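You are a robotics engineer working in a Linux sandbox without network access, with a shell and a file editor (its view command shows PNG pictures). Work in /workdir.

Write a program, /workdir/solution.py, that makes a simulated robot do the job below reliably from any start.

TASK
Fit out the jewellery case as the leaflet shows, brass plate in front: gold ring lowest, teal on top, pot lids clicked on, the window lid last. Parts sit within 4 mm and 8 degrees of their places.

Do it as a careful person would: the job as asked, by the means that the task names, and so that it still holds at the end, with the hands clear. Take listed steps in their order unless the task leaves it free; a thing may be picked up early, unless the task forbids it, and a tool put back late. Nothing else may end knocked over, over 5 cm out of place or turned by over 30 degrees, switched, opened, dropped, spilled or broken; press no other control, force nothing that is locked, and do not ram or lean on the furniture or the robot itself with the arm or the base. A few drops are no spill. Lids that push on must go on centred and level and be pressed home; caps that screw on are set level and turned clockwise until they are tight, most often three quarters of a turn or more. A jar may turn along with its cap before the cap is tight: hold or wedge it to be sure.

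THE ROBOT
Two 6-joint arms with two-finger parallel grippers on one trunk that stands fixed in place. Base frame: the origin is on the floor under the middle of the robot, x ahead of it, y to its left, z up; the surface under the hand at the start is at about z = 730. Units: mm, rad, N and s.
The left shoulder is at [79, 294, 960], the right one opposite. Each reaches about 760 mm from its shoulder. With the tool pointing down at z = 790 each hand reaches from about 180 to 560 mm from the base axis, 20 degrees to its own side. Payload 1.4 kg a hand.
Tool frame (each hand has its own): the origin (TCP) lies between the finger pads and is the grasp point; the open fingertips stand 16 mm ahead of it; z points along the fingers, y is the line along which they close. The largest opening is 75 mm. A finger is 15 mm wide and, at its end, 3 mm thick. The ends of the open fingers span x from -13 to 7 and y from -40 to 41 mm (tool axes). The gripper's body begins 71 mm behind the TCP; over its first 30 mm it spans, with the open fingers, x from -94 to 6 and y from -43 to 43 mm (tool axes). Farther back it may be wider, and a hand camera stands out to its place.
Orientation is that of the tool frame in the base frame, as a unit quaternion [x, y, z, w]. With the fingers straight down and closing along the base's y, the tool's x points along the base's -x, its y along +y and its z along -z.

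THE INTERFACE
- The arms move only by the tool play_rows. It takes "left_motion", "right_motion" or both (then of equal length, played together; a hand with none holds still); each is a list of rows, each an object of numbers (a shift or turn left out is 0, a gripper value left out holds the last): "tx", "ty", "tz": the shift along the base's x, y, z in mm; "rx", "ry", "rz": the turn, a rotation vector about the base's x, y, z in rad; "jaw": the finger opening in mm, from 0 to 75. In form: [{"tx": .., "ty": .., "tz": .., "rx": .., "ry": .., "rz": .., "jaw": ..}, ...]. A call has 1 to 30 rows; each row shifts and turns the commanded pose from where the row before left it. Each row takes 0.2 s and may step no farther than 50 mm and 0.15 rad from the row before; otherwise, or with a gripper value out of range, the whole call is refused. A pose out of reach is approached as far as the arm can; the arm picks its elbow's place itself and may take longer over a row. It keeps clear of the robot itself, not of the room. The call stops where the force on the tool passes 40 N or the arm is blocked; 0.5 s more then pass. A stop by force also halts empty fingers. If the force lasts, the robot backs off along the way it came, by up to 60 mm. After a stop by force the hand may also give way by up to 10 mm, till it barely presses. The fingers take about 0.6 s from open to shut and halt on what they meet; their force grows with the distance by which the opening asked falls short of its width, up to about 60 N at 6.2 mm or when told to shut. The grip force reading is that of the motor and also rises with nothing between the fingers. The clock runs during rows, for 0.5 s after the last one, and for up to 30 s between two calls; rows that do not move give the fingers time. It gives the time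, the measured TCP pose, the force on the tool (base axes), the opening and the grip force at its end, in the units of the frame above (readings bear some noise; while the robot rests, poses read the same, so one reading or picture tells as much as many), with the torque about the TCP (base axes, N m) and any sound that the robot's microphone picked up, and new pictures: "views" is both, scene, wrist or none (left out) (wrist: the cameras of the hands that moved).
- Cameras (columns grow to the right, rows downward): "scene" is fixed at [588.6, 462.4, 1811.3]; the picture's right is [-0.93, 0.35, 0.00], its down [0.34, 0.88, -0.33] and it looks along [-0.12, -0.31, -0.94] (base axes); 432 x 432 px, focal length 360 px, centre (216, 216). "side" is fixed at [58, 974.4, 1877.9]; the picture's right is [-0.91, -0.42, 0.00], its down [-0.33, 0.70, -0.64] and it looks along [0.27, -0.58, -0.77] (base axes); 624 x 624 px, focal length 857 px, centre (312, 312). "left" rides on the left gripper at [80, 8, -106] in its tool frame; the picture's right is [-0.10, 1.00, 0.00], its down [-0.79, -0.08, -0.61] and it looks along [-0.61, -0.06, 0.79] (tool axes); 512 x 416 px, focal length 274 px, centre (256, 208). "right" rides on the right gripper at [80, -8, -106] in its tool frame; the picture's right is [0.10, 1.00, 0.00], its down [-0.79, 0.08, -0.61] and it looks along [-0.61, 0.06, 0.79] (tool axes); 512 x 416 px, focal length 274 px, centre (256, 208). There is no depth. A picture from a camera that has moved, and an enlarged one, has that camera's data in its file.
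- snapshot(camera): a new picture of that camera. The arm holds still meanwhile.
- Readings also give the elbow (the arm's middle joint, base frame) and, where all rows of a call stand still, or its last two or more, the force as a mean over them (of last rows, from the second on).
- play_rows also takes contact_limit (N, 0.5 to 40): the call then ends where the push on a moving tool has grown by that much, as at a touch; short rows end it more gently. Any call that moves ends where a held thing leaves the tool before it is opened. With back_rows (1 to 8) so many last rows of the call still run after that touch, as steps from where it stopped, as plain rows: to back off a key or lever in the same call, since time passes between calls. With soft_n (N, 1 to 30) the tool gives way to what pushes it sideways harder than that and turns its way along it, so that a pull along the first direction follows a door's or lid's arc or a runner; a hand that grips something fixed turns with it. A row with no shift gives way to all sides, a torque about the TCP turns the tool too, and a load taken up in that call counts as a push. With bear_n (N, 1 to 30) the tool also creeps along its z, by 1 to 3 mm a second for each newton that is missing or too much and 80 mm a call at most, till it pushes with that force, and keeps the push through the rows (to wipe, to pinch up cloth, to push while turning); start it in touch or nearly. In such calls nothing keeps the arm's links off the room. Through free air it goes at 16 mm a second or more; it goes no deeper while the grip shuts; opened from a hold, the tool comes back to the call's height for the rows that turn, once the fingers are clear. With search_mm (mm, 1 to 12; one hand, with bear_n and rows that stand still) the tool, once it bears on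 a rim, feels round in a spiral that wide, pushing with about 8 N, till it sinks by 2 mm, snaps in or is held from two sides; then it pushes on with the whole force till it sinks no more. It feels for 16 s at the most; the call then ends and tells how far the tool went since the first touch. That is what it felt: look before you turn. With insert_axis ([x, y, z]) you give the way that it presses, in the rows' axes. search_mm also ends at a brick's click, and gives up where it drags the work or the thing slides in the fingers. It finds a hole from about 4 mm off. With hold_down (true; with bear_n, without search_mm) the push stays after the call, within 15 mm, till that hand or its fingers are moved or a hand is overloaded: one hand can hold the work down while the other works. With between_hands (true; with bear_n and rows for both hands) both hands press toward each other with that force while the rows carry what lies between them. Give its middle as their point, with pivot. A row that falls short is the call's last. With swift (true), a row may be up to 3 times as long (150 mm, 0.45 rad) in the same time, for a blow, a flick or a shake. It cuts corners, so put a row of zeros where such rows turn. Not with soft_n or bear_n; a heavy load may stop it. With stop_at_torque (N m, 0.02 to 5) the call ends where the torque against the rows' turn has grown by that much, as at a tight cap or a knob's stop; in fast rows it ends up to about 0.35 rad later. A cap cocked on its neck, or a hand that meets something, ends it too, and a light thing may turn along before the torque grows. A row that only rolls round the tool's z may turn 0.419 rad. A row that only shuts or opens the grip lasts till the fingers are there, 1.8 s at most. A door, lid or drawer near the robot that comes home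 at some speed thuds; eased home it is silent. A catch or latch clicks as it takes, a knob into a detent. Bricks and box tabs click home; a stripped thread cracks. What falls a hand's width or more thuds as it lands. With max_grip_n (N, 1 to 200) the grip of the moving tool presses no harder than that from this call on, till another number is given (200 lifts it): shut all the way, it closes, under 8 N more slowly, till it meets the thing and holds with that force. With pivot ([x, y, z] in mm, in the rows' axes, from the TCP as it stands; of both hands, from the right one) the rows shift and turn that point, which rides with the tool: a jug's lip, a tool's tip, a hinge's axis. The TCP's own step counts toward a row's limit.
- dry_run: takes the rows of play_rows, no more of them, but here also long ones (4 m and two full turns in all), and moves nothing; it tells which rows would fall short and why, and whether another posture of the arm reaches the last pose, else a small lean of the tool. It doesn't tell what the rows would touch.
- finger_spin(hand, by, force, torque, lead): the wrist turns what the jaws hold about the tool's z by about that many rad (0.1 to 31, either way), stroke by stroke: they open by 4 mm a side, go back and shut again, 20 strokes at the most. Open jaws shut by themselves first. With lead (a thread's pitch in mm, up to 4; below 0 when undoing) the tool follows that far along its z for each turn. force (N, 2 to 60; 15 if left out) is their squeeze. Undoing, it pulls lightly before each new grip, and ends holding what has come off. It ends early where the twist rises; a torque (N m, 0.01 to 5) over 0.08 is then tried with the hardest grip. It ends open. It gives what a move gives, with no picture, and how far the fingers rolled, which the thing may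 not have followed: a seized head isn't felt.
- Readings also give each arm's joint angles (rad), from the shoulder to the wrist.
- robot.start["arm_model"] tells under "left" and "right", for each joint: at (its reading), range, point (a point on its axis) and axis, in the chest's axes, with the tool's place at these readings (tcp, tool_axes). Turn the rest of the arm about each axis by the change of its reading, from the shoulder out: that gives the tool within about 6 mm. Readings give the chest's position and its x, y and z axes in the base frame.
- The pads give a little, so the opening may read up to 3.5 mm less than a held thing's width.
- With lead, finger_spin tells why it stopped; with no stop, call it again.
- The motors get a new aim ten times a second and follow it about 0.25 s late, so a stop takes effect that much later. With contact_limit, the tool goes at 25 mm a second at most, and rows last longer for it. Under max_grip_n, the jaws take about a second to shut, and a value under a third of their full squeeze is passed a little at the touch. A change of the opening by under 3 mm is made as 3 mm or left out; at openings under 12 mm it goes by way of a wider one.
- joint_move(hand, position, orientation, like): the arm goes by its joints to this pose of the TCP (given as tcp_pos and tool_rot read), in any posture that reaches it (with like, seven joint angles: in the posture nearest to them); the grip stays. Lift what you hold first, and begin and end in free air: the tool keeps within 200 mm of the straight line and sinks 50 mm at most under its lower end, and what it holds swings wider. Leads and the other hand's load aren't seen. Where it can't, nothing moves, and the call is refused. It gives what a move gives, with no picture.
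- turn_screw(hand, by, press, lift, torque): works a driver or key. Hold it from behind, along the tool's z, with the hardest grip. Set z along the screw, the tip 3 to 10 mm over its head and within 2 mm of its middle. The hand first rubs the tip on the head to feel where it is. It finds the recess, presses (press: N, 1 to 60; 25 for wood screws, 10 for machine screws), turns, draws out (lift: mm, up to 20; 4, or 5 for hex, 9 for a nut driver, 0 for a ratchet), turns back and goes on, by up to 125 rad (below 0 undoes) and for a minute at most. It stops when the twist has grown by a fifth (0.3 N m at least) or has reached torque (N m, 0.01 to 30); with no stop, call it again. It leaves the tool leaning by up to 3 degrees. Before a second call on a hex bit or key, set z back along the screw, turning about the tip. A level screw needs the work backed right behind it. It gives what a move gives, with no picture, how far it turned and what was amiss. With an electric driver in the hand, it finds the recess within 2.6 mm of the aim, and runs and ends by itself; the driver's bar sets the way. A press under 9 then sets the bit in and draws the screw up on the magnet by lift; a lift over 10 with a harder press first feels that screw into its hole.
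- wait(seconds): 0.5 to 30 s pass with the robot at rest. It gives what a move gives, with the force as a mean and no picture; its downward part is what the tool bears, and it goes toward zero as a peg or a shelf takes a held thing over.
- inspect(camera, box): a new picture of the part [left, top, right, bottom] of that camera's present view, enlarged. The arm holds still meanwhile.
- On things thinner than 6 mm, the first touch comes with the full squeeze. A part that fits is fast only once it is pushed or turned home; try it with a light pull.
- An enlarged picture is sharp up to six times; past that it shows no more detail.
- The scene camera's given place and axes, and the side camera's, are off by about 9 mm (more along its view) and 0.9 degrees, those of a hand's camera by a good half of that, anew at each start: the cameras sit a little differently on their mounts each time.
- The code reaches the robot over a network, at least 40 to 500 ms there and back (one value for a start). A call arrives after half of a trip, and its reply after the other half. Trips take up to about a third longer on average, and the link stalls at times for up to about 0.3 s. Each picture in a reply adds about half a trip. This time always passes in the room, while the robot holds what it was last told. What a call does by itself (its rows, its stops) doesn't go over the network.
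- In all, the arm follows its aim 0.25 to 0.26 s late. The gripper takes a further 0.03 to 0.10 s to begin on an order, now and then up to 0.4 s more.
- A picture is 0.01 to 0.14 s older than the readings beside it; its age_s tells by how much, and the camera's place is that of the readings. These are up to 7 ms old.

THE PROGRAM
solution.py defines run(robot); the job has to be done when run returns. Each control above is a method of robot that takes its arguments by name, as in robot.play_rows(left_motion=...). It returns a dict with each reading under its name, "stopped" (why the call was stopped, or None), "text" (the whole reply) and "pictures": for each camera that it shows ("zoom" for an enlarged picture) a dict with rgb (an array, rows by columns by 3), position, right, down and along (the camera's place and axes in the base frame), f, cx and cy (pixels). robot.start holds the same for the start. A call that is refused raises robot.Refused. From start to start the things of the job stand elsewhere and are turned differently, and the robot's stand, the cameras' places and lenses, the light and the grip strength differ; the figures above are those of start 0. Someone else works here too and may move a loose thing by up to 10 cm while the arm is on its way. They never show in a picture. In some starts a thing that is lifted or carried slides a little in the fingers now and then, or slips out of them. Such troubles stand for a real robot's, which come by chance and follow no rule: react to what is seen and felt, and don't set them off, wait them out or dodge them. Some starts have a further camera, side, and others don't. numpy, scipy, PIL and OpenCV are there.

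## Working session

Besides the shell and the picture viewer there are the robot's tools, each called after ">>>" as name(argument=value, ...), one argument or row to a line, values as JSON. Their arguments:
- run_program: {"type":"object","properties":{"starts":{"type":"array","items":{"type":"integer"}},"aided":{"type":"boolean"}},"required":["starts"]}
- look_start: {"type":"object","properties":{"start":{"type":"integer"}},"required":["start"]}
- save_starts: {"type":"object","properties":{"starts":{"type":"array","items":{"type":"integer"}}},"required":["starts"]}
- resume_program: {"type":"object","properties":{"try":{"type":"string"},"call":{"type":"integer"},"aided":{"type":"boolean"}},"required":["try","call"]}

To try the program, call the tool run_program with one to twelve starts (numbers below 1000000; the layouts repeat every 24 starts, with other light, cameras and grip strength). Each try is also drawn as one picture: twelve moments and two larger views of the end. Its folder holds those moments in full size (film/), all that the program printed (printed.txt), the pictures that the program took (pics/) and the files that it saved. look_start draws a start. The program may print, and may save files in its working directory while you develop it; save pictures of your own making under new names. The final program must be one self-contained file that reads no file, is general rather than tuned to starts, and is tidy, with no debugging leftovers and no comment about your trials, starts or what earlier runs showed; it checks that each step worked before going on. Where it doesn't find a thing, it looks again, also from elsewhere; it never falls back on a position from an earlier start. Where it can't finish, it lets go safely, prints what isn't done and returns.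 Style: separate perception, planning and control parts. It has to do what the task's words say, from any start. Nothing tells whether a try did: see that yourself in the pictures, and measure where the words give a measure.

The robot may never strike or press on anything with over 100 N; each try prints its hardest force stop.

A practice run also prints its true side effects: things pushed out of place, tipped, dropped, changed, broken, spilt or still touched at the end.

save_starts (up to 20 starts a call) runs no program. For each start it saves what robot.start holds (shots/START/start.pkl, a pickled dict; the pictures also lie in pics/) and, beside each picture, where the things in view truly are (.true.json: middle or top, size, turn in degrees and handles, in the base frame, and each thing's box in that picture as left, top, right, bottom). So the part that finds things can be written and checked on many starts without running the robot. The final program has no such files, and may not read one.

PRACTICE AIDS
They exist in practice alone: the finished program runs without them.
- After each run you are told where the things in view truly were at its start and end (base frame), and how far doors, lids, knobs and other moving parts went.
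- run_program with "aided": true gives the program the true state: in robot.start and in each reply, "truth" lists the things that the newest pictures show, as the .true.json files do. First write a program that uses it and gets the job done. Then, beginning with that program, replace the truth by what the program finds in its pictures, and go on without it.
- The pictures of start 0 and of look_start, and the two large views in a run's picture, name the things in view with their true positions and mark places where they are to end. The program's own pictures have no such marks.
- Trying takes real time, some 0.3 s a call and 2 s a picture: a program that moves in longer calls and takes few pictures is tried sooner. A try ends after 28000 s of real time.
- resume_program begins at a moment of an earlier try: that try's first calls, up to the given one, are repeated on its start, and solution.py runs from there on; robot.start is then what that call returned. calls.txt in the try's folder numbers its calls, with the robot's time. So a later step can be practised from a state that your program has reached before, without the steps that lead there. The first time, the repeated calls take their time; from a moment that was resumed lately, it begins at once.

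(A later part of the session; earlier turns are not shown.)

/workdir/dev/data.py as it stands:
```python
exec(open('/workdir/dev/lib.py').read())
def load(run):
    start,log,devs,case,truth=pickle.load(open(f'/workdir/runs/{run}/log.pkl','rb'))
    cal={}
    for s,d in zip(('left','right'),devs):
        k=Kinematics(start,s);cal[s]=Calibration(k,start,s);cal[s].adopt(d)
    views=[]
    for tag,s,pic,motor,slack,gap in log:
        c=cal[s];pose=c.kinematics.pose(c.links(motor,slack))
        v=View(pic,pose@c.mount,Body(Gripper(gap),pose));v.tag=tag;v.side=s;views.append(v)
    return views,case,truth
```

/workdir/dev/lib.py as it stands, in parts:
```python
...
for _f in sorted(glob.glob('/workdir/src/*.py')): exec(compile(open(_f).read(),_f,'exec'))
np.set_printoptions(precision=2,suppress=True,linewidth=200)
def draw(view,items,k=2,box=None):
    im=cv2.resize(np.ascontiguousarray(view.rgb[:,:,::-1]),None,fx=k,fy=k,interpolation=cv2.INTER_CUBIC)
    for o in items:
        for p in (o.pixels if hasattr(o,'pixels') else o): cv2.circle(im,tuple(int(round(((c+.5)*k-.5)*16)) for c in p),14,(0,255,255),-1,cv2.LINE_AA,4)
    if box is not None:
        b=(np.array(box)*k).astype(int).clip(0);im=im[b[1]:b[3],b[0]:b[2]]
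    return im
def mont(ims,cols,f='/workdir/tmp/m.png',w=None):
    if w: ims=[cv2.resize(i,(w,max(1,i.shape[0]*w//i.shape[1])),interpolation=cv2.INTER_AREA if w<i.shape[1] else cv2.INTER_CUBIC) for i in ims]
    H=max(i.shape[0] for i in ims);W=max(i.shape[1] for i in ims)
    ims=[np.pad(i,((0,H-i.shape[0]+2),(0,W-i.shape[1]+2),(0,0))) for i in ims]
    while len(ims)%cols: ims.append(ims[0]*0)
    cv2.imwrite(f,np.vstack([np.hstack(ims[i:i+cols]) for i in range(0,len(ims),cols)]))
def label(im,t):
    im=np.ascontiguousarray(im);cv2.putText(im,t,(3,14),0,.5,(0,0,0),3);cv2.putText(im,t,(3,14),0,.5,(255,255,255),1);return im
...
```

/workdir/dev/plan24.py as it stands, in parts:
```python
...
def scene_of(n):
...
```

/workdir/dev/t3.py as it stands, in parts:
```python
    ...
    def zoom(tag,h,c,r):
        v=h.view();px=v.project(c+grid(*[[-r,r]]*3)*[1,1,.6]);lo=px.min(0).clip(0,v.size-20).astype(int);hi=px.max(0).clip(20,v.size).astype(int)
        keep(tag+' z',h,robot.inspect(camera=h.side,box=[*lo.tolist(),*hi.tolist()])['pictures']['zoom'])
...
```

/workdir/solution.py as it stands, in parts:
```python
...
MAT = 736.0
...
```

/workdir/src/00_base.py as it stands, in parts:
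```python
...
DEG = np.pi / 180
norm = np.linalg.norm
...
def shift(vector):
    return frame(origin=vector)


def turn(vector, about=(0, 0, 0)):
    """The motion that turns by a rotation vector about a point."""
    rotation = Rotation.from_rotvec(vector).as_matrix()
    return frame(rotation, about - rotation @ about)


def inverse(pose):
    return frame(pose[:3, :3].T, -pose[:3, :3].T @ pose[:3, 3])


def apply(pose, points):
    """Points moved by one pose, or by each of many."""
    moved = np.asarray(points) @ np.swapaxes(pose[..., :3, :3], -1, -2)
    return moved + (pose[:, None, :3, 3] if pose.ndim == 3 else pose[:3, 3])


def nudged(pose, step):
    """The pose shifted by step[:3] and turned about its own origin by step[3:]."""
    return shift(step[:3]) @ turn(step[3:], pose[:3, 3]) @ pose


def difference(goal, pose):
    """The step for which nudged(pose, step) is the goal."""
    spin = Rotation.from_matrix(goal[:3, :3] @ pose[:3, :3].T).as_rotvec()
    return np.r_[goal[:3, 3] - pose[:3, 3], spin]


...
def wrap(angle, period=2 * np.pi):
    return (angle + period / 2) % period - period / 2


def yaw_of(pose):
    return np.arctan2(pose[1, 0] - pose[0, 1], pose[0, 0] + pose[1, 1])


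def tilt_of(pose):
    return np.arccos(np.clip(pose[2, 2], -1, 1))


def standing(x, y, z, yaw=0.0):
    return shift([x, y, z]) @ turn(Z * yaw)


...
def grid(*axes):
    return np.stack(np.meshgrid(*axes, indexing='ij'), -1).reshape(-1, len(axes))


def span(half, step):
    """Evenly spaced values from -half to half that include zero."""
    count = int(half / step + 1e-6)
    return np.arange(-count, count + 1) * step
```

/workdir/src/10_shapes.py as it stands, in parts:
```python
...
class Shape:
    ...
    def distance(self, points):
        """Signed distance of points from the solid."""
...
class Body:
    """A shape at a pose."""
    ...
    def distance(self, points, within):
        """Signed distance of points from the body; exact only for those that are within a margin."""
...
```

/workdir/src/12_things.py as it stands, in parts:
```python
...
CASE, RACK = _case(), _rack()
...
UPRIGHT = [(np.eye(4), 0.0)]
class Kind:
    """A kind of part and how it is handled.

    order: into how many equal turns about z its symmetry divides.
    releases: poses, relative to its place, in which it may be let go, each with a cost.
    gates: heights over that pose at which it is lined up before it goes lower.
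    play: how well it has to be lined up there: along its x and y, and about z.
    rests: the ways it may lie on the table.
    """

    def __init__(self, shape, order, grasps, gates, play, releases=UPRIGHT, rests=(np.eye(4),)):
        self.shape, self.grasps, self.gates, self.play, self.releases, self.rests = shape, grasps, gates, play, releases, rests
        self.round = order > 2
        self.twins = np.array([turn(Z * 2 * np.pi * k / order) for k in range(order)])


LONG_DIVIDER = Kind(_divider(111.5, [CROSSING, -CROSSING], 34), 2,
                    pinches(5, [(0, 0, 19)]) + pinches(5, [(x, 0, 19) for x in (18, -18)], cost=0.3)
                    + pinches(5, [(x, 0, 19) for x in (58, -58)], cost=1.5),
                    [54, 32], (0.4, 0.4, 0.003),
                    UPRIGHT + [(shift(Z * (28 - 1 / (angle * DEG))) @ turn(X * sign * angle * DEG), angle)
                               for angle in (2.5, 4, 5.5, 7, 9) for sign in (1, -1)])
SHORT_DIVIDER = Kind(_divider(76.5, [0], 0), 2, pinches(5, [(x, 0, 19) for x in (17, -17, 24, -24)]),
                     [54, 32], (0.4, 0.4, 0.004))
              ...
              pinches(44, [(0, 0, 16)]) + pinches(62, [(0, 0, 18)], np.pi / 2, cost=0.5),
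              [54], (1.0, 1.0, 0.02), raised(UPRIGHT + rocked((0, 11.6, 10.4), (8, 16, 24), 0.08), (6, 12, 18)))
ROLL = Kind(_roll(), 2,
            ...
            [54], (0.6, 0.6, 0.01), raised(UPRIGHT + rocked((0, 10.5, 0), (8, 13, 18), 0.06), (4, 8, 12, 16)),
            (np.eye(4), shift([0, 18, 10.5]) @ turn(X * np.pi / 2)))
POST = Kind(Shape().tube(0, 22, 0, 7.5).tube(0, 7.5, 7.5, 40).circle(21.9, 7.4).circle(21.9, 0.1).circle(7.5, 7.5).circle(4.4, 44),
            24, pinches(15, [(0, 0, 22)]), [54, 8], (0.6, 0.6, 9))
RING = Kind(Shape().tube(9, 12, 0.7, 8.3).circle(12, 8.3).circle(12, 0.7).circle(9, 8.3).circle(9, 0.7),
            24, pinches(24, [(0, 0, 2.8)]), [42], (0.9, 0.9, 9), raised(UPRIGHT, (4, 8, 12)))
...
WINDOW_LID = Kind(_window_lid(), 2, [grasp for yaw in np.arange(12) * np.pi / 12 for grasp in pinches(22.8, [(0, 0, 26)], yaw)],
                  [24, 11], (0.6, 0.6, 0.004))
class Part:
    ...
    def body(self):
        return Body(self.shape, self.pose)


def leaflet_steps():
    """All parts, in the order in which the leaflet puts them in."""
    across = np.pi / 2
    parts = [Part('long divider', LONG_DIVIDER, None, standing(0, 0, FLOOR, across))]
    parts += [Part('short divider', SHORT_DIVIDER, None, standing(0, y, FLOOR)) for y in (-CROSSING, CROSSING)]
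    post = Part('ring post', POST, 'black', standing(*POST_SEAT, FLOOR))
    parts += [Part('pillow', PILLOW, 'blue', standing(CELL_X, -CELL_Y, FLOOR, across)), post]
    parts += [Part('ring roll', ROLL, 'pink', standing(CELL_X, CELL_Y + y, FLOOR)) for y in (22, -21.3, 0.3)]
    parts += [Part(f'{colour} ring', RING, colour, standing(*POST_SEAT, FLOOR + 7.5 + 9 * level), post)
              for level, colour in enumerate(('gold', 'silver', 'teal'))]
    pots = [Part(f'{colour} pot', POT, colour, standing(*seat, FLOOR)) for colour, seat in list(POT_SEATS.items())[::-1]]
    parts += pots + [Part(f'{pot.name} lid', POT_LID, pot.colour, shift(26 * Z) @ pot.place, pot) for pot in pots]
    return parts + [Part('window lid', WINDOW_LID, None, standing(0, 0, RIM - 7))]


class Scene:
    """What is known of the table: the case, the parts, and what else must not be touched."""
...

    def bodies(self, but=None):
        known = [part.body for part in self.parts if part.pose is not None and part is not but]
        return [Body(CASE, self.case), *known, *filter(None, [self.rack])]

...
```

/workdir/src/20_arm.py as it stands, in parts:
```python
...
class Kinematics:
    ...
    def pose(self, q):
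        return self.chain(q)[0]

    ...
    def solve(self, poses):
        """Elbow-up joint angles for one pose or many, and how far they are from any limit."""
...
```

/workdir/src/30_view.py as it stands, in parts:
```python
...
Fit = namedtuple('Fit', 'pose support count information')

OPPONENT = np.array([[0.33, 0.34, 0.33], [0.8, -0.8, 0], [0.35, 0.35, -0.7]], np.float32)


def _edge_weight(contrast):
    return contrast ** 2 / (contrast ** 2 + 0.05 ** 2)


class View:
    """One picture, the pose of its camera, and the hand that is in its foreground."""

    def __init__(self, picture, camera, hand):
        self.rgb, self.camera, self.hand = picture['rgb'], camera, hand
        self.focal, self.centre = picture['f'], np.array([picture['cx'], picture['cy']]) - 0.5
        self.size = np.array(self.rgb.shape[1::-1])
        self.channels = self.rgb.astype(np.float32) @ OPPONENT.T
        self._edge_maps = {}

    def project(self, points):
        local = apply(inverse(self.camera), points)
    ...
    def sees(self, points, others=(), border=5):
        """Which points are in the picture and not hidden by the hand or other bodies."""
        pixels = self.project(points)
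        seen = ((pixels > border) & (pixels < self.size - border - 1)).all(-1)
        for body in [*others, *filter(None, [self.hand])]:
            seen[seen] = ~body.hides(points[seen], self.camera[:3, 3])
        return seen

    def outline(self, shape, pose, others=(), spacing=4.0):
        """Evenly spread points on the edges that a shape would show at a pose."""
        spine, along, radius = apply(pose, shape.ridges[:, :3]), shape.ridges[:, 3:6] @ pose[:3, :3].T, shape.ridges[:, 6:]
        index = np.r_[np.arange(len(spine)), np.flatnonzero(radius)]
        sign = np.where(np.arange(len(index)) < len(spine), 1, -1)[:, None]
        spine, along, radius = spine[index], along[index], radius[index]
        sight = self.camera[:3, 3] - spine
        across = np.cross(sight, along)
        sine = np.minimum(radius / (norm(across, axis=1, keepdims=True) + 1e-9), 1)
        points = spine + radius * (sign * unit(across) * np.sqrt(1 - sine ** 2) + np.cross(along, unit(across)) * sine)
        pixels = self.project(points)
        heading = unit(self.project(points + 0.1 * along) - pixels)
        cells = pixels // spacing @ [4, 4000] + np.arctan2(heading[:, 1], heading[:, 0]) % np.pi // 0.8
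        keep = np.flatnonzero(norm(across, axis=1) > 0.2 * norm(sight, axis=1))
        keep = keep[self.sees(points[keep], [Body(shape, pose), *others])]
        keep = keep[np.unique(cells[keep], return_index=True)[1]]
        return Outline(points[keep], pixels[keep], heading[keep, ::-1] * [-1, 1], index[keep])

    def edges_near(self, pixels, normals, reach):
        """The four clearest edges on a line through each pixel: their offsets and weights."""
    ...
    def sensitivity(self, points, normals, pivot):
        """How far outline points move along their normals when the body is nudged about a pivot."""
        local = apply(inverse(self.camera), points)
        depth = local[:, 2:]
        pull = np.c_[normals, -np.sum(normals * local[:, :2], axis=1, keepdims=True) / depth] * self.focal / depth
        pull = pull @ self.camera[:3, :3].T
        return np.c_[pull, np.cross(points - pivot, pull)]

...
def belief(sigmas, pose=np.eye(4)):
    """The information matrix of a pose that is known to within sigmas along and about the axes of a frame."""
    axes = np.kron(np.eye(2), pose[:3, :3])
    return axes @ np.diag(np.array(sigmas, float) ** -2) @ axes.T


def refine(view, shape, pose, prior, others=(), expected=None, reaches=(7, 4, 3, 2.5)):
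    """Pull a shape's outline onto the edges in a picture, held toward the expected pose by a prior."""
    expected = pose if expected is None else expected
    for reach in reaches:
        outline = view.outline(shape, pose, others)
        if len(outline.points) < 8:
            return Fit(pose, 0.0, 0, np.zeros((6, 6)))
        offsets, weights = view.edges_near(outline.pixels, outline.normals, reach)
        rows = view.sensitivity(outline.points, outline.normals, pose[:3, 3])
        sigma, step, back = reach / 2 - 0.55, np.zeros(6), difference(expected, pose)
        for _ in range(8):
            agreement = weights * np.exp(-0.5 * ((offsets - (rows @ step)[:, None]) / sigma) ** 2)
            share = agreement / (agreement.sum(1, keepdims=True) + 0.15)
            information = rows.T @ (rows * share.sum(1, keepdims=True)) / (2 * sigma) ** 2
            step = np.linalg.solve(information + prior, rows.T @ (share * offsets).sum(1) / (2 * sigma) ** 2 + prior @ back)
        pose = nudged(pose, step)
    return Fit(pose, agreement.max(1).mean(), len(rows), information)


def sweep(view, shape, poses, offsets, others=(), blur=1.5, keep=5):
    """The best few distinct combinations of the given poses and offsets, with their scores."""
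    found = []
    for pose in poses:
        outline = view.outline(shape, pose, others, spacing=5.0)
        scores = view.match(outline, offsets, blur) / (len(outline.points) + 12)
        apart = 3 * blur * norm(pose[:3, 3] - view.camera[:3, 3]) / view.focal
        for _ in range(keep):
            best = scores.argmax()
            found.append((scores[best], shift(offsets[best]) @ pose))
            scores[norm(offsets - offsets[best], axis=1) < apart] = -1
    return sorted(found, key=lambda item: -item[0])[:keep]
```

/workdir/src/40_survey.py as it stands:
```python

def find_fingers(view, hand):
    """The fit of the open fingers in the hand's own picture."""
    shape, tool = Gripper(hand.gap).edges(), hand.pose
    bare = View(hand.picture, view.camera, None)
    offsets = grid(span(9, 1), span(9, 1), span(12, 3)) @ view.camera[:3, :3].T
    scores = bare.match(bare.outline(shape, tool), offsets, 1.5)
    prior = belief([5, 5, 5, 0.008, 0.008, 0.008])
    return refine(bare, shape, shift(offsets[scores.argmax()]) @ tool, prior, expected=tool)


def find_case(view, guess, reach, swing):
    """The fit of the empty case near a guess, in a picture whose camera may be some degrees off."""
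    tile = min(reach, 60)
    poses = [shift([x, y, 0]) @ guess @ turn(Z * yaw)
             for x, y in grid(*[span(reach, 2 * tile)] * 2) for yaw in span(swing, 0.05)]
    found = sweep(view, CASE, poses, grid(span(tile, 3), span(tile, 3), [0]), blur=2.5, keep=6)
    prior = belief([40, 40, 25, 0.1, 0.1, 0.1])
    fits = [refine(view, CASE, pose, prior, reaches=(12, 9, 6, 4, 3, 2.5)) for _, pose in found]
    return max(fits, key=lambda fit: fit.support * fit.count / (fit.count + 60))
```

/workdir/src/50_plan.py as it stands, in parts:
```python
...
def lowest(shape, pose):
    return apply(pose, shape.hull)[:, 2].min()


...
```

View /workdir/tmp/m.png

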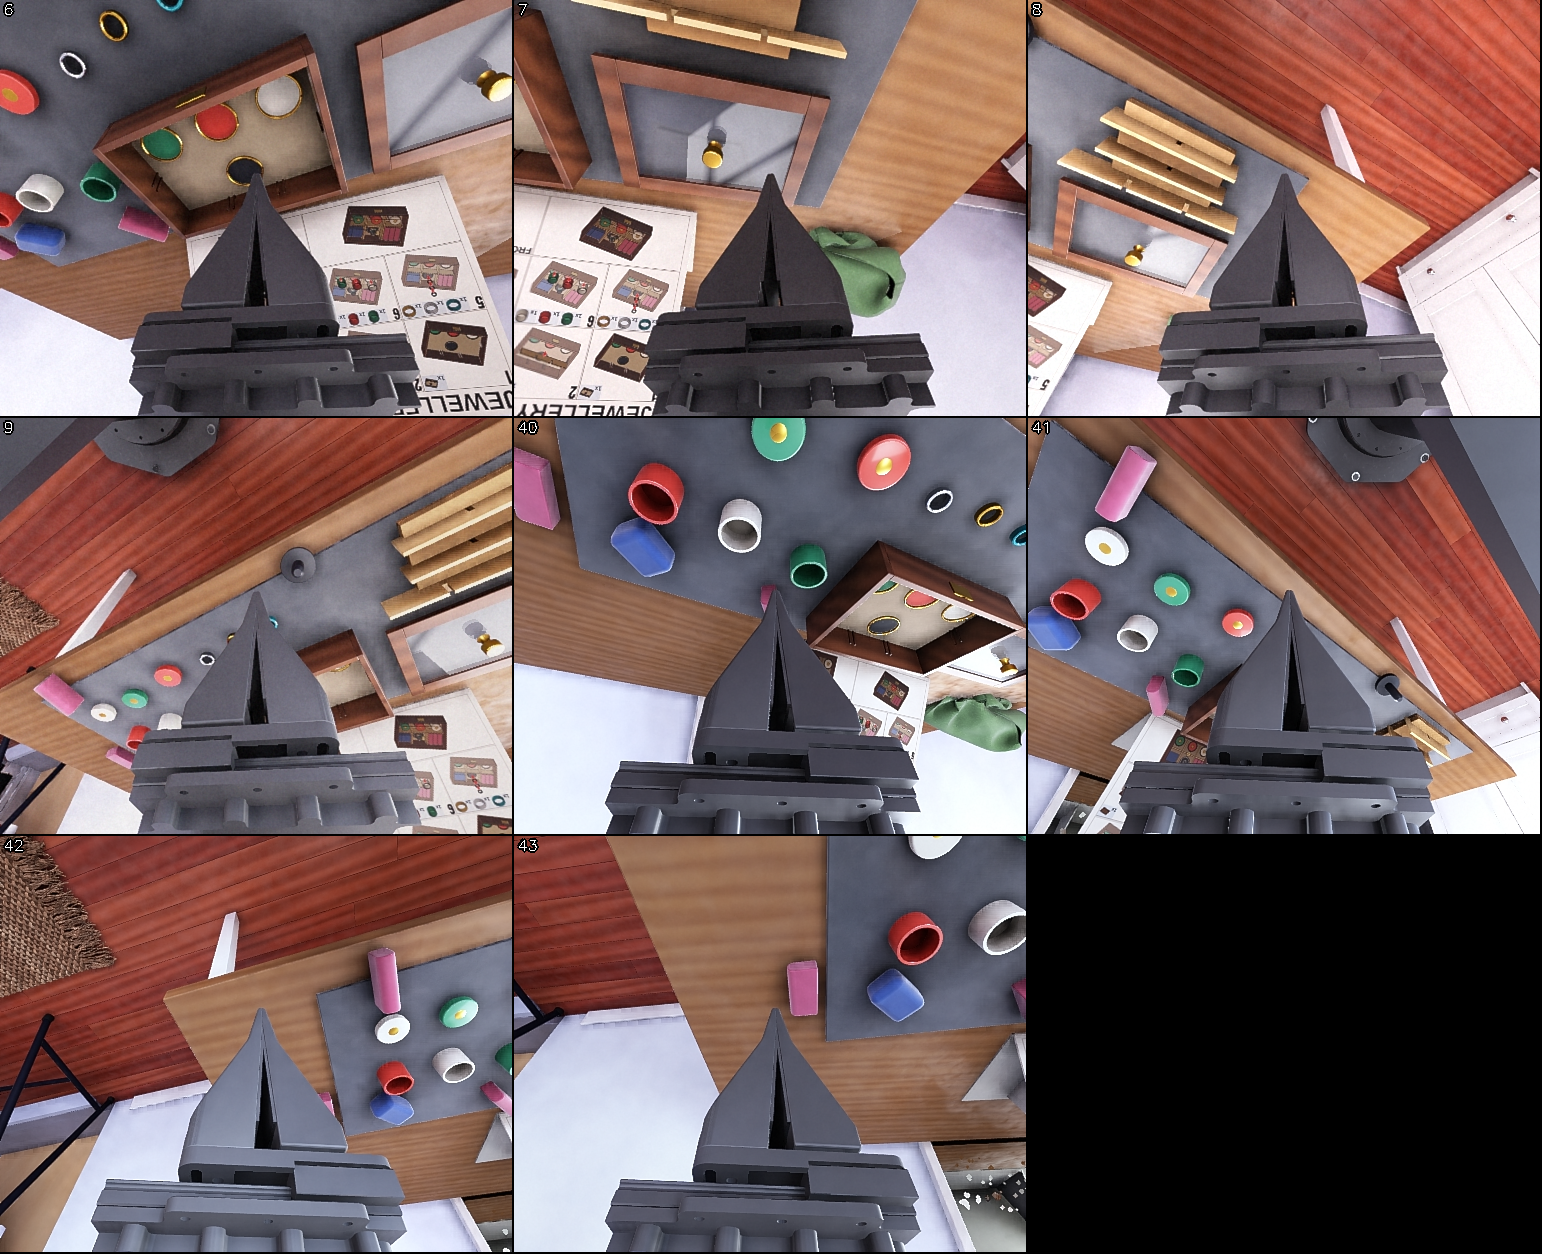

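```bash
cd /workdir && cat > dev/v2.py <<'EOF'
exec(open('/workdir/dev/plan24.py').read().split("if __name__")[0])
from collections import defaultdict
D=defaultdict(list)
for n in range(24):
    st,sc=scene_of(n)
    line=[]
    for p in sc.parts:
        l=inverse(sc.case)@p.pose
        D[p.name].append(np.r_[l[:3,3],wrap(yaw_of(l),np.pi)/DEG])
        if p.kind in(ROLL,PILLOW): line.append('%s(%d,%d,z%d,%d%s)'%(p.name[0],*p.pose[:2,3],lowest(p.shape,p.pose)-MAT+.5,np.arctan2(p.pose[1,0],p.pose[0,0])/DEG,' L' if tilt_of(p.pose)>.5 else ''))
    print(n,sc.case[:2,3].round(),round(yaw_of(sc.case)/DEG,1),' '.join(line))
for k,v in D.items(): print(k,np.min(v,0).round(),np.max(v,0).round())
EOF
python dev/v2.py
```

```text
0 [540. 170.] 1.0 p(335,-99,z0,-171) r(424,-281,z0,-133) r(612,-25,z0,-122) r(592,-152,z0,5)
1 [545.  30.] 0.0 p(535,-424,z-5,-108) r(609,-271,z0,-108) r(609,-130,z0,-16) r(693,-338,z-5,179)
2 [546. 220.] 0.0 p(656,-55,z0,56) r(333,-4,z0,-9) r(568,-24,z0,124) r(316,-108,z-5,139)
3 [495.  68.] 1.0 p(268,-199,z-5,106) r(583,-282,z0,-126) r(522,-352,z0,80) r(375,-380,z0,-176)
4 [545.  80.] 0.0 p(571,-379,z-5,157) r(331,-298,z0,-51) r(691,-301,z-5,153) r(600,-240,z0,-24)
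5 [595. 130.] 0.0 p(704,-330,z-5,124) r(763,-172,z-5,-85) r(436,-313,z0,10) r(670,-205,z0,82)
6 [545.  80.] 0.0 p(671,-261,z-5,149) r(592,-335,z0,153) r(629,-147,z0,-18) r(504,-385,z-5,144)
7 [439. 168.] -1.0 p(539,-258,z0,-15) r(479,-115,z0,-91) r(518,-93,z0,85) r(311,-278,z0,176)
8 [487.  78.] 1.0 p(565,-125,z0,13) r(582,-209,z0,-31) r(459,-357,z0,108) r(639,-280,z-5,-21)
9 [395. 130.] 0.0 p(440,-291,z0,50) r(531,-310,z-5,144) r(531,-243,z-5,9) r(450,-160,z0,4)
10 [548.  97.] -1.0 p(684,-238,z-5,9) r(332,-199,z0,12) r(419,-327,z0,-142) r(358,-69,z0,-94)
11 [437. 227.] 0.0 p(574,-154,z-5,-99) r(475,6,z0,103) r(300,-202,z0,-31) r(535,-86,z0,7)
12 [495. 130.] 0.0 p(445,-304,z0,100) r(600,-312,z0,180) r(288,-258,z0,-109) r(627,-218,z-5,162)
13 [594. 123.] 2.0 p(631,-243,z0,-135) r(380,-253,z-5,3) r(619,-339,z-5,0 L) r(667,-61,z0,37)
14 [495. 130.] 0.0 p(565,-307,z0,-178) r(671,-145,z-5,121) r(549,-86,z0,179) r(309,-312,z0,18)
15 [497. 216.] 1.0 p(541,4,z0,-98) r(231,-92,z-5,53 L) r(433,-212,z0,144) r(657,-189,z-5,-172)
16 [445.  68.] 0.0 p(502,-243,z0,160) r(518,-336,z0,160) r(525,-122,z0,7) r(632,-205,z-5,57)
17 [595.  88.] -2.0 p(723,-175,z-5,-96) r(376,-235,z0,89) r(623,-172,z0,89) r(658,-331,z0,-12)
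18 [496. 224.] 1.0 p(403,-208,z0,-170) r(579,56,z0,158) r(599,-194,z0,-31) r(544,-5,z0,-2)
19 [605. 118.] 0.0 p(629,-280,z0,-53) r(671,-116,z0,21) r(519,-323,z0,21) r(731,-192,z-5,49)
20 [545. 180.] 0.0 p(497,-286,z-5,9) r(636,11,z0,24) r(694,-156,z-5,74) r(338,-43,z0,-45)
21 [444. 108.] 0.0 p(497,-326,z0,85) r(408,-300,z0,-4) r(595,-152,z-5,166) r(497,-77,z0,-137)
22 [594. 125.] 1.0 p(383,-62,z0,-119) r(651,-54,z0,3) r(410,-239,z0,96) r(709,-156,z0,162)
23 [539. 176.] 0.0 p(598,-161,z0,-84) r(674,-190,z-5,-36) r(351,3,z0,91) r(422,-270,z0,176)
long divider [-113.  279.    5.  -90.] [-108.  281.    5.  -90.]
short divider [-193.  278.    5.  -90.] [-148.  282.    5.  -90.]
pillow [-232. -466.   -6.  -84.] [ 142. -183.    0.   86.]
ring post [-226.  -53.   -9.  -84.] [-139.  155.    0.   86.]
ring roll [-271. -465.   -6.  -90.] [ 187. -160.    4.   87.]
gold ring [-179.  -61.    0.  -90.] [-145.  -20.    0.   88.]
silver ring [-171. -117.    0.  -90.] [-144.  -99.    0.   64.]
teal ring [-173.   18.    0.  -90.] [-143.   39.    0.   88.]
green pot [ -64. -204.    0.  -90.] [ -28. -170.    0.   84.]
red pot [ -57. -378.    0.  -90.] [ -28. -341.    0.   56.]
white pot [ -63. -286.    0.  -90.] [ -27. -257.    0.   61.]
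green pot lid [-150. -272.    0.    0.] [-150. -272.    0.    0.]
red pot lid [-150. -185.    0.    0.] [-150. -185.    0.    0.]
white pot lid [-150. -358.    0.    0.] [-150. -358.    0.    0.]
window lid [ 22. 279.   0.   0.] [ 27. 281.   0.   0.]
```

```bash
cd /workdir && cat > dev/v3.py <<'EOF'
exec(open('/workdir/dev/data.py').read())
views,case,truth=load(sys.argv[1])
ids=list(map(int,sys.argv[2:]))
mont([label(draw(views[i],[],1),str(i)) for i in ids],3)
for t in truth[:3]: print(t)
EOF
rm -f tmp/m.png; python dev/v3.py 014_start13 16 17 19 23 29 51 57 63 11; python - <<'EOF'
import glob,json
for f in sorted(glob.glob('/workdir/runs/015_start0/pics/*zoom.json')):
    j=json.load(open(f));print(f[-13:],round(j['f']),[round(x) for x in j['position']],[round(x,2) for x in j['along']])
EOF
```

```text
{'name': 'walnut jewellery case', 'centre': [593.0, 123.0, 764.0], 'size': [240.0, 172.0, 56.0], 'yaw': -88.0, 'tilt': 0, 'foot_top_z': [736.0, 792.0]}
{'name': 'long divider', 'centre': [476.0, 400.0, 758.0], 'size': [223.0, 5.0, 34.0], 'yaw': -88.0, 'tilt': 0, 'foot_top_z': [741.0, 775.0]}
{'name': 'short divider', 'centre': [436.0, 399.0, 758.0], 'size': [153.0, 5.0, 34.0], 'yaw': -88.0, 'tilt': 0, 'foot_top_z': [741.0, 775.0]}
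014_zoom.json 1000 [428, 672, 877] [0.48, -0.81, -0.33]
017_zoom.json 1358 [522, 134, 859] [0.13, 0.97, -0.2]
021_zoom.json 2095 [442, 658, 852] [0.34, -0.91, -0.24]
025_zoom.json 2193 [472, 58, 851] [0.29, 0.94, -0.2]
028_zoom.json 1613 [210, 530, 876] [0.44, -0.83, -0.33]
031_zoom.json 1542 [175, 97, 870] [0.6, 0.75, -0.29]
035_zoom.json 2479 [446, 373, 884] [-0.21, -0.88, -0.43]
038_zoom.json 2327 [196, -21, 879] [0.73, 0.57, -0.38]
041_zoom.json 489 [220, 648, 867] [0.58, -0.74, -0.34]
044_zoom.json 501 [387, 186, 865] [0.01, 0.96, -0.29]
047_zoom.json 288 [465, 277, 1036] [0.71, -0.45, -0.55]
049_zoom.json 274 [432, 178, 1030] [0.84, -0.06, -0.54]
113_zoom.json 1823 [324, 64, 858] [0.59, -0.79, -0.19]
116_zoom.json 2193 [518, -490, 860] [-0.01, 0.98, -0.21]
119_zoom.json 1105 [192, -304, 874] [0.54, 0.77, -0.35]
121_zoom.json 1107 [433, -326, 873] [-0.37, 0.88, -0.31]
125_zoom.json 1086 [305, -55, 868] [0.41, -0.87, -0.28]
127_zoom.json 1267 [374, -523, 873] [0.17, 0.94, -0.31]
130_zoom.json 992 [230, -15, 885] [0.59, -0.71, -0.38]
132_zoom.json 1577 [333, -495, 852] [0.17, 0.96, -0.21]
```

View /workdir/tmp/m.png

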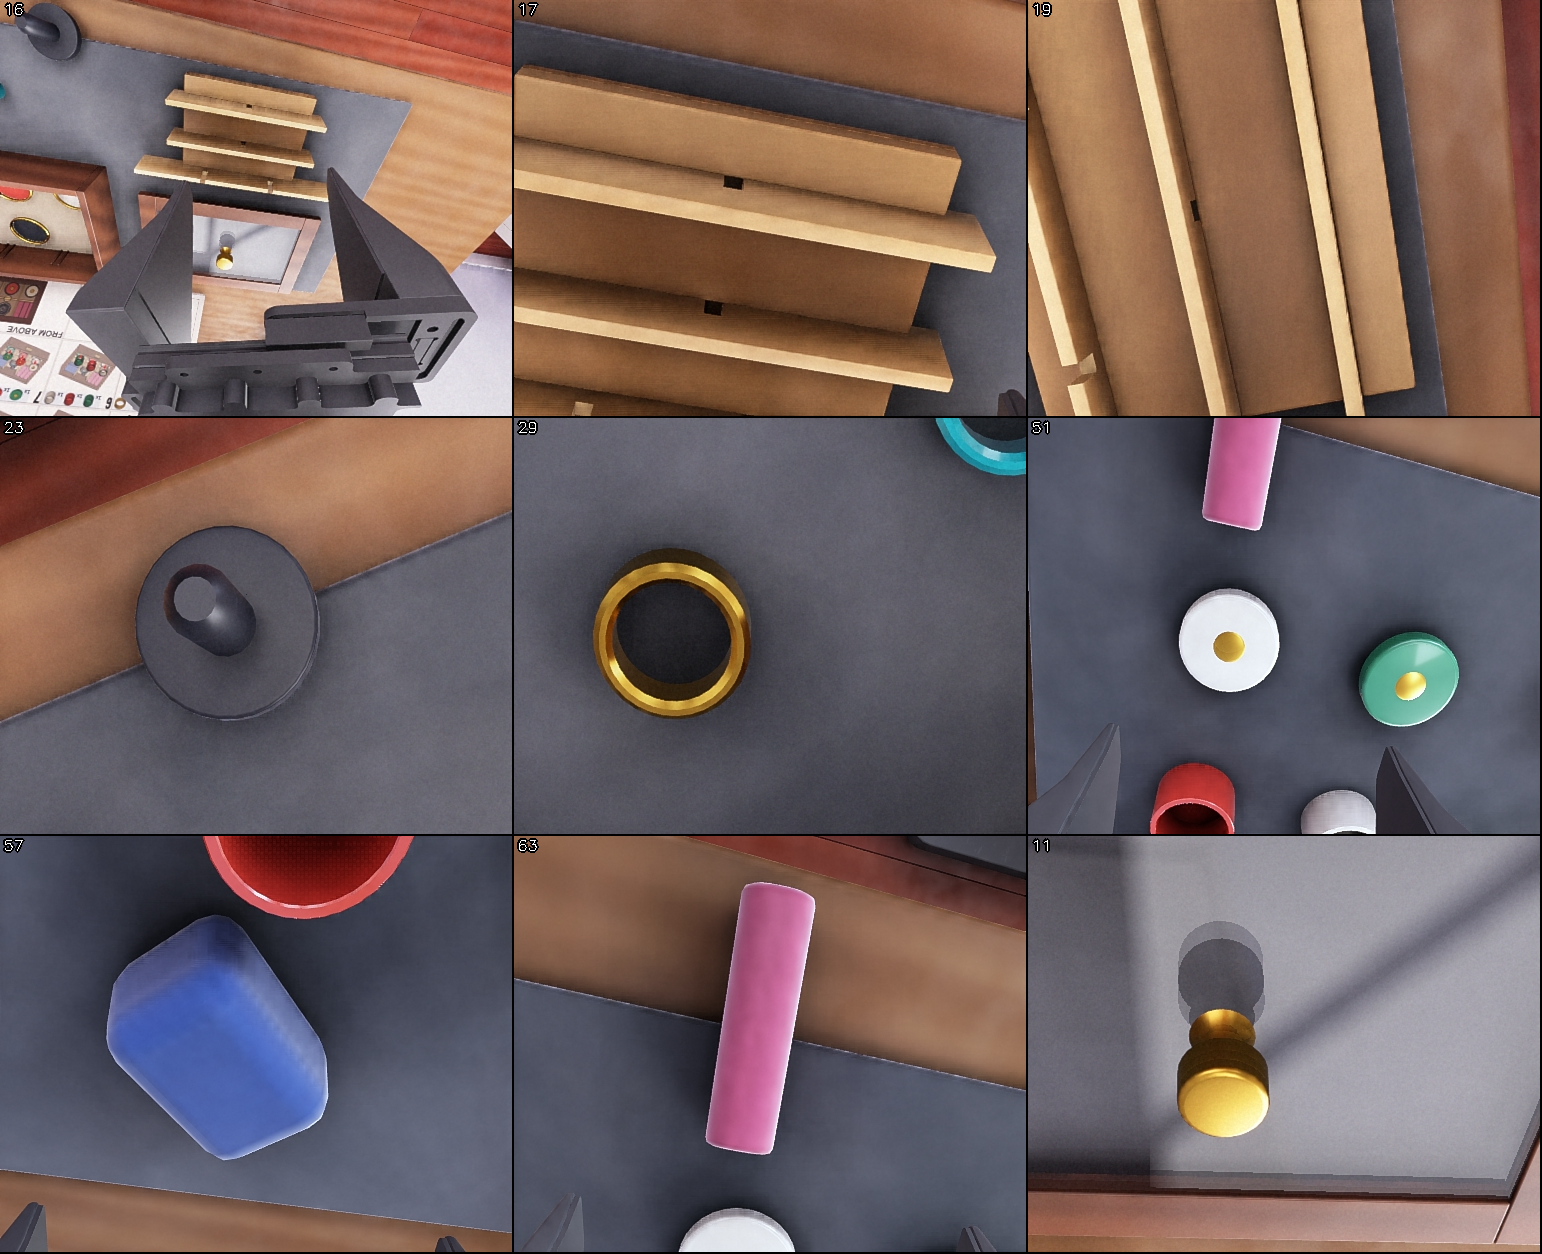

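```bash
cd /workdir && python - <<'EOF'
import re
p='src/30_view.py';s=open(p).read()
s=s.replace('''OPPONENT = np.array([[0.33, 0.34, 0.33], [0.8, -0.8, 0], [0.35, 0.35, -0.7]], np.float32)
''','''OPPONENT = np.array([[0.33, 0.34, 0.33], [0.8, -0.8, 0], [0.35, 0.35, -0.7]], np.float32)

# Hue in degrees, how far it may be off, and the ranges of saturation and of brightness.
COLOURS = {'pink': (-27, 17, (0.22, 0.85), (0.15, 2)), 'blue': (226, 20, (0.36, 2), (0.1, 2)),
           'red': (0, 12, (0.38, 2), (0.08, 2)), 'green': (150, 26, (0.3, 2), (0.08, 2)),
           'gold': (42, 20, (0.3, 2), (0.05, 2)), 'teal': (188, 20, (0.3, 2), (0.1, 2)),
           'white': (0, 999, (-1, 0.22), (0.45, 2)), 'silver': (0, 999, (-1, 0.27), (-1, 2)),
           'black': (0, 999, (-1, 0.4), (-1, 0.52)), 'pine': (35, 14, (0.22, 2), (0.2, 2)),
           'walnut': (13, 16, (0.22, 2), (0.08, 2))}
''')
s=s.replace('''        self._edge_maps = {}

    def project''','''        self._edge_maps, self._colour_maps = {}, {}

    def project''')
s=s.replace('''    def outline(self, shape''','''    def scale(self, points):
        """Pixels to the mm at these points."""
        return self.focal / norm(points - self.camera[:3, 3], axis=-1)

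    def likeness(self, colour, points):
        """How well the picture matches a named colour at each point, from 0 to 1."""
        if colour not in self._colour_maps:
            hue, *levels = cv2.split(cv2.cvtColor(self.rgb.astype(np.float32) / 255, cv2.COLOR_RGB2HSV))
            middle, spread, *ranges = COLOURS[colour]
            match = np.exp(-(wrap(hue - middle, 360) / spread) ** 4)
            for level, (low, high) in zip(levels, ranges):
                match *= np.clip(np.minimum(level - low, high - level) / 0.12 + 0.5, 0, 1)
            self._colour_maps[colour] = np.pad(match[1:-1, 1:-1], 1)
        column, row = np.moveaxis(self.project(points).round().clip(0, self.size - 1).astype(int), -1, 0)
        return self._colour_maps[colour][row, column]

    def outline(self, shape''')
a=s.index('def refine(');b=s.index('def sweep(')
s=s[:a]+'''def refine(views, shape, pose, prior, others=(), expected=None, reaches=(7, 4, 3, 2.5)):
    """Pull a shape's outline onto the edges in some pictures, held toward the expected pose by a prior.

    The reaches tell how many pixels away an edge is sought in each round.
    """
    expected = pose if expected is None else expected
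    for reach in reaches:
        outlines = [(view, view.outline(shape, pose, others)) for view in views]
        pieces = [(*view.edges_near(outline.pixels, outline.normals, reach), view.sensitivity(outline.points, outline.normals, pose[:3, 3]))
                  for view, outline in outlines if len(outline.points) >= 8]
        if not pieces:
            return Fit(pose, 0.0, 0, np.zeros((6, 6)))
        offsets, weights, rows = map(np.vstack, zip(*pieces))
        sigma, step, back = reach / 2 - 0.55, np.zeros(6), difference(expected, pose)
        for _ in range(8):
            agreement = weights * np.exp(-0.5 * ((offsets - (rows @ step)[:, None]) / sigma) ** 2)
            share = agreement / (agreement.sum(1, keepdims=True) + 0.15)
            information = rows.T @ (rows * share.sum(1, keepdims=True)) / (2 * sigma) ** 2
            step = np.linalg.solve(information + prior, rows.T @ (share * offsets).sum(1) / (2 * sigma) ** 2 + prior @ back)
        pose = nudged(pose, step)
    return Fit(pose, agreement.max(1).mean(), len(rows), information)


'''+s[b:]
open(p,'w').write(s)

p='src/40_survey.py';s=open(p).read()
s=s.replace('refine(bare,','refine([bare],').replace('refine(view, CASE','refine([view], CASE')
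s+='''

def appraise(view, part, fit, others):
    """How surely a fitted pose is that of the part, by its edges and its colour, from 0 to 1."""
    core = apply(fit.pose, part.shape.core)
    seen = view.sees(core, others, border=1)
    if seen.sum() < 5:
        return 0.0
    colour = view.likeness(part.colour, core[seen]).mean()
    return fit.support * fit.count / (fit.count + 8) * min(1.0, colour / 0.7)


def locate(view, part, guess, reach, others, swing=0.0):
    """The best fit of a part that rests within so many mm and rad of a guess, and its score."""
    scale, size = view.scale(guess[:3, 3]), part.kind.radius
    step = max(1.5 / scale, reach / 14)
    centre = apply(guess, part.shape.core.mean(0))
    poses = [turn(Z * yaw, centre) @ guess for yaw in span(swing * (not part.kind.round), 2.5 * step / size)]
    found = sweep(view, part.shape, poses, grid(span(reach, step), span(reach, step), span(4, 4)), others, round(step * scale), 3)
    prior = belief([10, 10, 4, part.kind.wobble, part.kind.wobble, 0.01 if part.kind.round else 0.15])
    reaches = [reach for reach in (16, 10, 6) if reach < 4 * step * scale] + [4, 3, 2.5]
    fits = [refine([view], part.shape, pose, prior, others, reaches=reaches) for _, pose in found]
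    return max(((appraise(view, part, fit, others), fit) for fit in fits), key=lambda item: item[0])


def view_worth(views, points, others):
    """How well each view shows each group of points."""
    return np.array([view.sees(points.reshape(-1, 3), others).reshape(points.shape[:2]).mean(1) ** 3 * view.scale(points.mean(1))
                     for view in views])


def hunches(views, part, area, swing, others):
    """Poses, best first, at which edges and colour suggest a part in an area (pose, half sizes) of the table."""
    kind, (middle, halves) = part.kind, area
    tile, step = np.clip(kind.radius, 40, 100), np.clip(kind.radius / 15, 2, 4)
    spots = apply(middle, grid(span(halves[0] + tile / 2, tile), span(halves[1] + tile / 2, tile), [0]))
    worth = view_worth(views, spots[:, None] + grid(span(tile / 2, tile / 2), span(tile / 2, tile / 2), [15]), others)
    yaws = [0] if kind.round else span(swing, 2.5 * step / kind.radius)
    attitudes = np.array([standing(0, 0, 0, yaw_of(middle) + yaw) @ rest for rest in kind.rests for yaw in yaws
                          if tilt_of(rest) > 0.1 or abs(yaw) <= np.pi / 2])
    cores = apply(attitudes, part.shape.core[:24])
    coarse, fine = (grid(span(tile / 2, each), span(tile / 2, each), [0]) for each in (min(10, kind.radius / 3), step))
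    found = []
    for spot, worths in zip(spots, worth.T):
        for view in [views[k] for k in np.argsort(-worths)[:2] if worths[k] > 0.2]:
            if view.likeness(part.colour, spot + coarse + cores[0, :4, None]).max() < 0.5:
                continue
            colours = view.likeness(part.colour, spot + cores[:, None] + coarse[:, None]).mean(2).max(1)
            for k in np.flatnonzero(colours > max(0.4, 0.8 * colours.max())):
                outline = view.outline(part.shape, shift(spot) @ attitudes[k], spacing=5.0)
                scores = (view.match(outline, fine, max(1, round(step * view.scale(spot)))) / (len(outline.points) + 12)
                          * np.minimum(view.likeness(part.colour, spot + cores[k] + fine[:, None]).mean(1) / 0.7, 1))
                found.append((scores.max(), shift(spot + fine[scores.argmax()]) @ attitudes[k]))
    return [pose for score, pose in sorted(found, key=lambda item: -item[0]) if score > 0.1]


def overlap(part, pose, bodies):
    """The share of a part at a pose that would be inside other bodies."""
    core = apply(pose, part.shape.core)
    return max([np.mean(body.distance(core, 2) < 0.5) for body in bodies], default=0)


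def candidates(views, part, area, swing, others, count):
    """Scores and poses of the likeliest finds of a part, each tested in the views that show it best."""
    tried, found = [], []
    for pose in hunches(views, part, area, swing, others):
        rivals = [other for other in tried if norm(apply(other, part.shape.core.mean(0)) - apply(pose, part.shape.core.mean(0))) < 20]
        if len(tried) >= count or len(rivals) >= len(part.kind.rests) or any(abs(tilt_of(other) - tilt_of(pose)) < 0.5 for other in rivals):
            continue
        tried.append(pose)
        worths = view_worth(views, apply(pose, part.shape.core[None, :30]), others)[:, 0]
        best = [k for k in np.argsort(-worths)[:3] if worths[k] > max(0.2, 0.4 * worths.max())]
        results = [locate(views[k], part, pose, 10, others, 3 / part.kind.radius) for k in best]
        if results:
            scores = np.array([score for score, _ in results])
            found.append(((scores.max() + scores.mean()) / 2, results[(scores * worths[best] ** 0.3).argmax()][1].pose))
    return found


def find_parts(views, scene, parts, area, swing=np.pi):
    """Give those of the parts a pose that the views show in an area of the table; returns the others."""
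    for part in parts:
        part.pose = None
    others, finds = [Body(CASE, scene.case)], []
    for _, alike in itertools.groupby(parts, lambda part: (part.kind, part.colour)):
        alike = list(alike)
        finds += [(score, pose, alike) for score, pose in candidates(views, alike[0], area, swing, others, 2 + 2 * len(alike) * len(alike[0].kind.rests))]
    for score, pose, alike in sorted(finds, key=lambda item: -item[0]):
        log('  find', alike[0].name, round(score, 2), pose[:3, 3], round(tilt_of(pose), 2), len(alike)) #dev
        if alike and score > 0.42 and overlap(alike[0], pose, scene.bodies()) < 0.2 and not scene.within_case(pose):
            alike.pop(0).pose = pose
    return [part for part in parts if part.pose is None]
'''
s=s.replace("log('  find', alike[0].name,","log('  find', alike and alike[0].name,")
open(p,'w').write(s)

p='src/12_things.py';s=open(p).read()
s=s.replace('''    rests: the ways it may lie on the table.
    """

    def __init__(self, shape, order, grasps, gates, play, releases=UPRIGHT, rests=(np.eye(4),)):
        self.shape, self.grasps, self.gates, self.play, self.releases, self.rests = shape, grasps, gates, play, releases, rests
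        self.round = order > 2
''','''    rests: the ways it may lie on the table.
    wobble: how far it may lean there.
    """

    def __init__(self, shape, order, grasps=(), gates=(), play=None, releases=UPRIGHT, rests=(np.eye(4),), wobble=0.02):
        self.shape, self.grasps, self.gates, self.play, self.releases = shape, grasps, gates, play, releases
        self.rests, self.wobble, self.round = rests, wobble, order > 2
        self.radius = norm(shape.ridges[:, :2], axis=1).max() + shape.ridges[:, 6].max() * (not self.round)
''')
s=s.replace("0.08), (6, 12, 18)))","0.08), (6, 12, 18)), wobble=0.08)")
s=s.replace("turn(X * np.pi / 2)))\nPOST","turn(X * np.pi / 2)), 0.08)\nPOST")
s=s.replace("[54, 8], (0.6, 0.6, 9))\nRING","[54, 8], (0.6, 0.6, 9), wobble=0.05)\nRING")
s=s.replace("LONG_DIVIDER, None,","LONG_DIVIDER, 'pine',").replace("SHORT_DIVIDER, None,","SHORT_DIVIDER, 'pine',").replace("WINDOW_LID, None,","WINDOW_LID, 'walnut',")
s=s.replace('''    def bodies(self, but=None):''','''    def within_case(self, pose):
        return (np.abs(apply(inverse(self.case), pose[:3, 3])[:2]) < (85, 120)).all()

    def bodies(self, but=None):''')
open(p,'w').write(s)
p='dev/lib.py';s=open(p).read()
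s=s.replace("np.set_printoptions(precision=2","def log(*a): print(*a)\nnp.set_printoptions(precision=1",1)
open(p,'w').write(s)
EOF
cat > dev/f1.py <<'EOF'
exec(open('/workdir/dev/data.py').read())
views,case,truth=load(sys.argv[1])
vs=[v for v in views if v.tag=='survey']
sc=Scene(case);t=time.time()
area=(case@shift([-40,-30,0]),(230,450))
loose=[p for p in sc.parts if p.kind not in (LONG_DIVIDER,SHORT_DIVIDER,WINDOW_LID)]
print([p.name for p in find_parts(vs,sc,[sc.parts[-1]],area,.1)],time.time()-t)
print([p.name for p in find_parts(vs,sc,loose,area)],time.time()-t)
for p in sc.parts:
    if p.pose is None: continue
    c=apply(p.pose,p.shape.core.mean(0));t=min(truth,key=lambda t:norm(np.array(t['centre'][:2])-c[:2]))
    print(p.name,'|',t['name'],c[:2]-t['centre'][:2],round(lowest(p.shape,p.pose)-t['foot_top_z'][0],1),round(tilt_of(p.pose)/DEG),t['tilt'])
mont([label(draw(v,[v.outline(p.shape,p.pose) for p in sc.parts if p.pose is not None],1),'') for v in vs],3)
EOF
rm -f tmp/m.png; python dev/f1.py 014_start13
```

```text
  find window lid 0.84 [605.6 401.7 735. ] 0.0 1
  find [] 0.18 [409.  392.6 736.4] 0.01 0
  find [] 0.17 [586.3 144.9 739.8] 0.04 0
[] 12.434396743774414
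  find red pot 0.87 [ 553.  -243.1  734.4] 0.01 1
  find white pot 0.81 [ 551.  -157.6  733.3] 0.0 1
  find green pot 0.8 [568.6 -61.4 731.3] 0.0 1
  find pillow 0.78 [ 624.  -247.2  736.4] 0.01 1
  find white pot lid 0.76 [ 454.6 -240.1  737.9] 0.01 1
  find red pot lid 0.74 [437.1 -65.  734.5] 0.02 1
  find gold ring 0.74 [428.4  77.4 730.8] 0.0 1
  find green pot lid 0.73 [ 456.7 -155.2  731.4] 0.0 1
  find silver ring 0.71 [440.8  16.8 729.5] 0.0 1
  find ring roll 0.67 [ 377.4 -254.6  731.1] 0.04 3
  find ring roll 0.61 [ 604.9 -380.   746.4] 1.54 2
  find ring roll 0.6 [647.2 -70.8 739.4] 0.02 1
  find [] 0.57 [665.6 -70.5 731.7] 0.0 0
  find [] 0.56 [ 570.4 -246.1  732.1] 0.01 0
  find ring post 0.55 [362.1 210.6 739.4] 0.04 1
  find [] 0.54 [545.3 195.2 732.1] 0.0 0
  find [] 0.54 [ 597.  -381.1  750.5] 1.56 0
  find [] 0.52 [548.8  45.3 735.1] 0.0 0
  find [] 0.51 [ 569.7 -246.1  732.9] 0.0 0
  find [] 0.5 [581.1 -53.2 736.6] 0.0 0
  find [] 0.47 [ 604.7 -349.3  740.6] 0.04 0
  find [] 0.46 [664.  -67.5 744. ] 1.63 0
  find [] 0.45 [638.1 399.7 740. ] 0.0 0
  find [] 0.44 [ 547.6 -241.8  738.9] 0.01 0
  find [] 0.44 [ 348.8 -260.2  737.9] 0.12 0
  find [] 0.42 [ 539.5 -152.8  739. ] 0.01 0
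  find [] 0.42 [ 373.4 -244.2  747.2] 1.47 0
  find [] 0.39 [594.9 402.1 733.9] 0.0 0
  find [] 0.39 [642.6 483.7 735.1] 0.01 0
  find [] 0.39 [578.3 -86.7 730.5] 0.0 0
  find [] 0.39 [ 553.6 -145.3  733.8] 0.0 0
  find [] 0.38 [ 630.3 -254.   730.6] 0.01 0
  find [] 0.38 [ 626.4 -248.2  739.3] 0.0 0
  find [] 0.37 [664.8 -68.3 739.7] 1.53 0
  find [] 0.37 [593.9 -44.8 739.5] 0.0 0
  find [] 0.36 [ 580.8 -337.4  743.9] 0.06 0
  find [] 0.36 [386.7 343.  731.8] 0.0 0
  find [] 0.36 [ 441.9 -248.9  730.3] 0.0 0
  find [] 0.35 [ 548.7 -158.5  739.2] 0.02 0
  find [] 0.34 [381.2 449.9 731. ] 0.0 0
  find [] 0.34 [ 631.9 -260.5  728.9] 0.08 0
  find [] 0.32 [ 398.3 -253.5  730.9] 0.0 0
  find [] 0.32 [429.3 -63.  726.5] 0.01 0
  find [] 0.3 [ 446.7 -155.6  726.1] 0.02 0
  find [] 0.24 [425.8  84.  740.9] 0.03 0
  find [] 0.22 [428.5 -51.8 729.4] 0.01 0
  find [] 0.22 [674.6 -83.3 750.3] 1.57 0
  find [] 0.19 [427.   79.  738.1] 0.01 0
  find [] 0.1 [697.1 -95.5 730.9] 0.01 0
['teal ring'] 29.460342407226562
pillow | blue watch pillow [-6.4 -0.6] 0.1 1 0
ring post | black ring post [-0.3 -2.3] 11.6 2 17
ring roll | pink ring roll [-1.  -0.6] -0.5 3 10
ring roll | pink ring roll [-16.9  -7. ] 3.7 88 90
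ring roll | pink ring roll [-19.   -7.5] 2.8 1 0
gold ring | gold band ring [-6.8 -1.8] -5.9 0 0
silver ring | silver band ring [-5.4 -1.4] -7.2 0 0
green pot | green earring pot [-0.7 -1.6] -4.7 0 0
red pot | red earring pot [-2.3 -4.2] -1.7 0 0
white pot | white earring pot [-2.3 -3.8] -2.7 0 0
green pot lid | white earring pot [-97.1   0.2] -4.6 0 0
red pot lid | silver band ring [ -6.7 -80.5] -1.7 1 0
white pot lid | pink ring roll [76.9 15.3] 7.8 0 10
window lid | window lid [-14.4   2.5] -1.0 0 0
```

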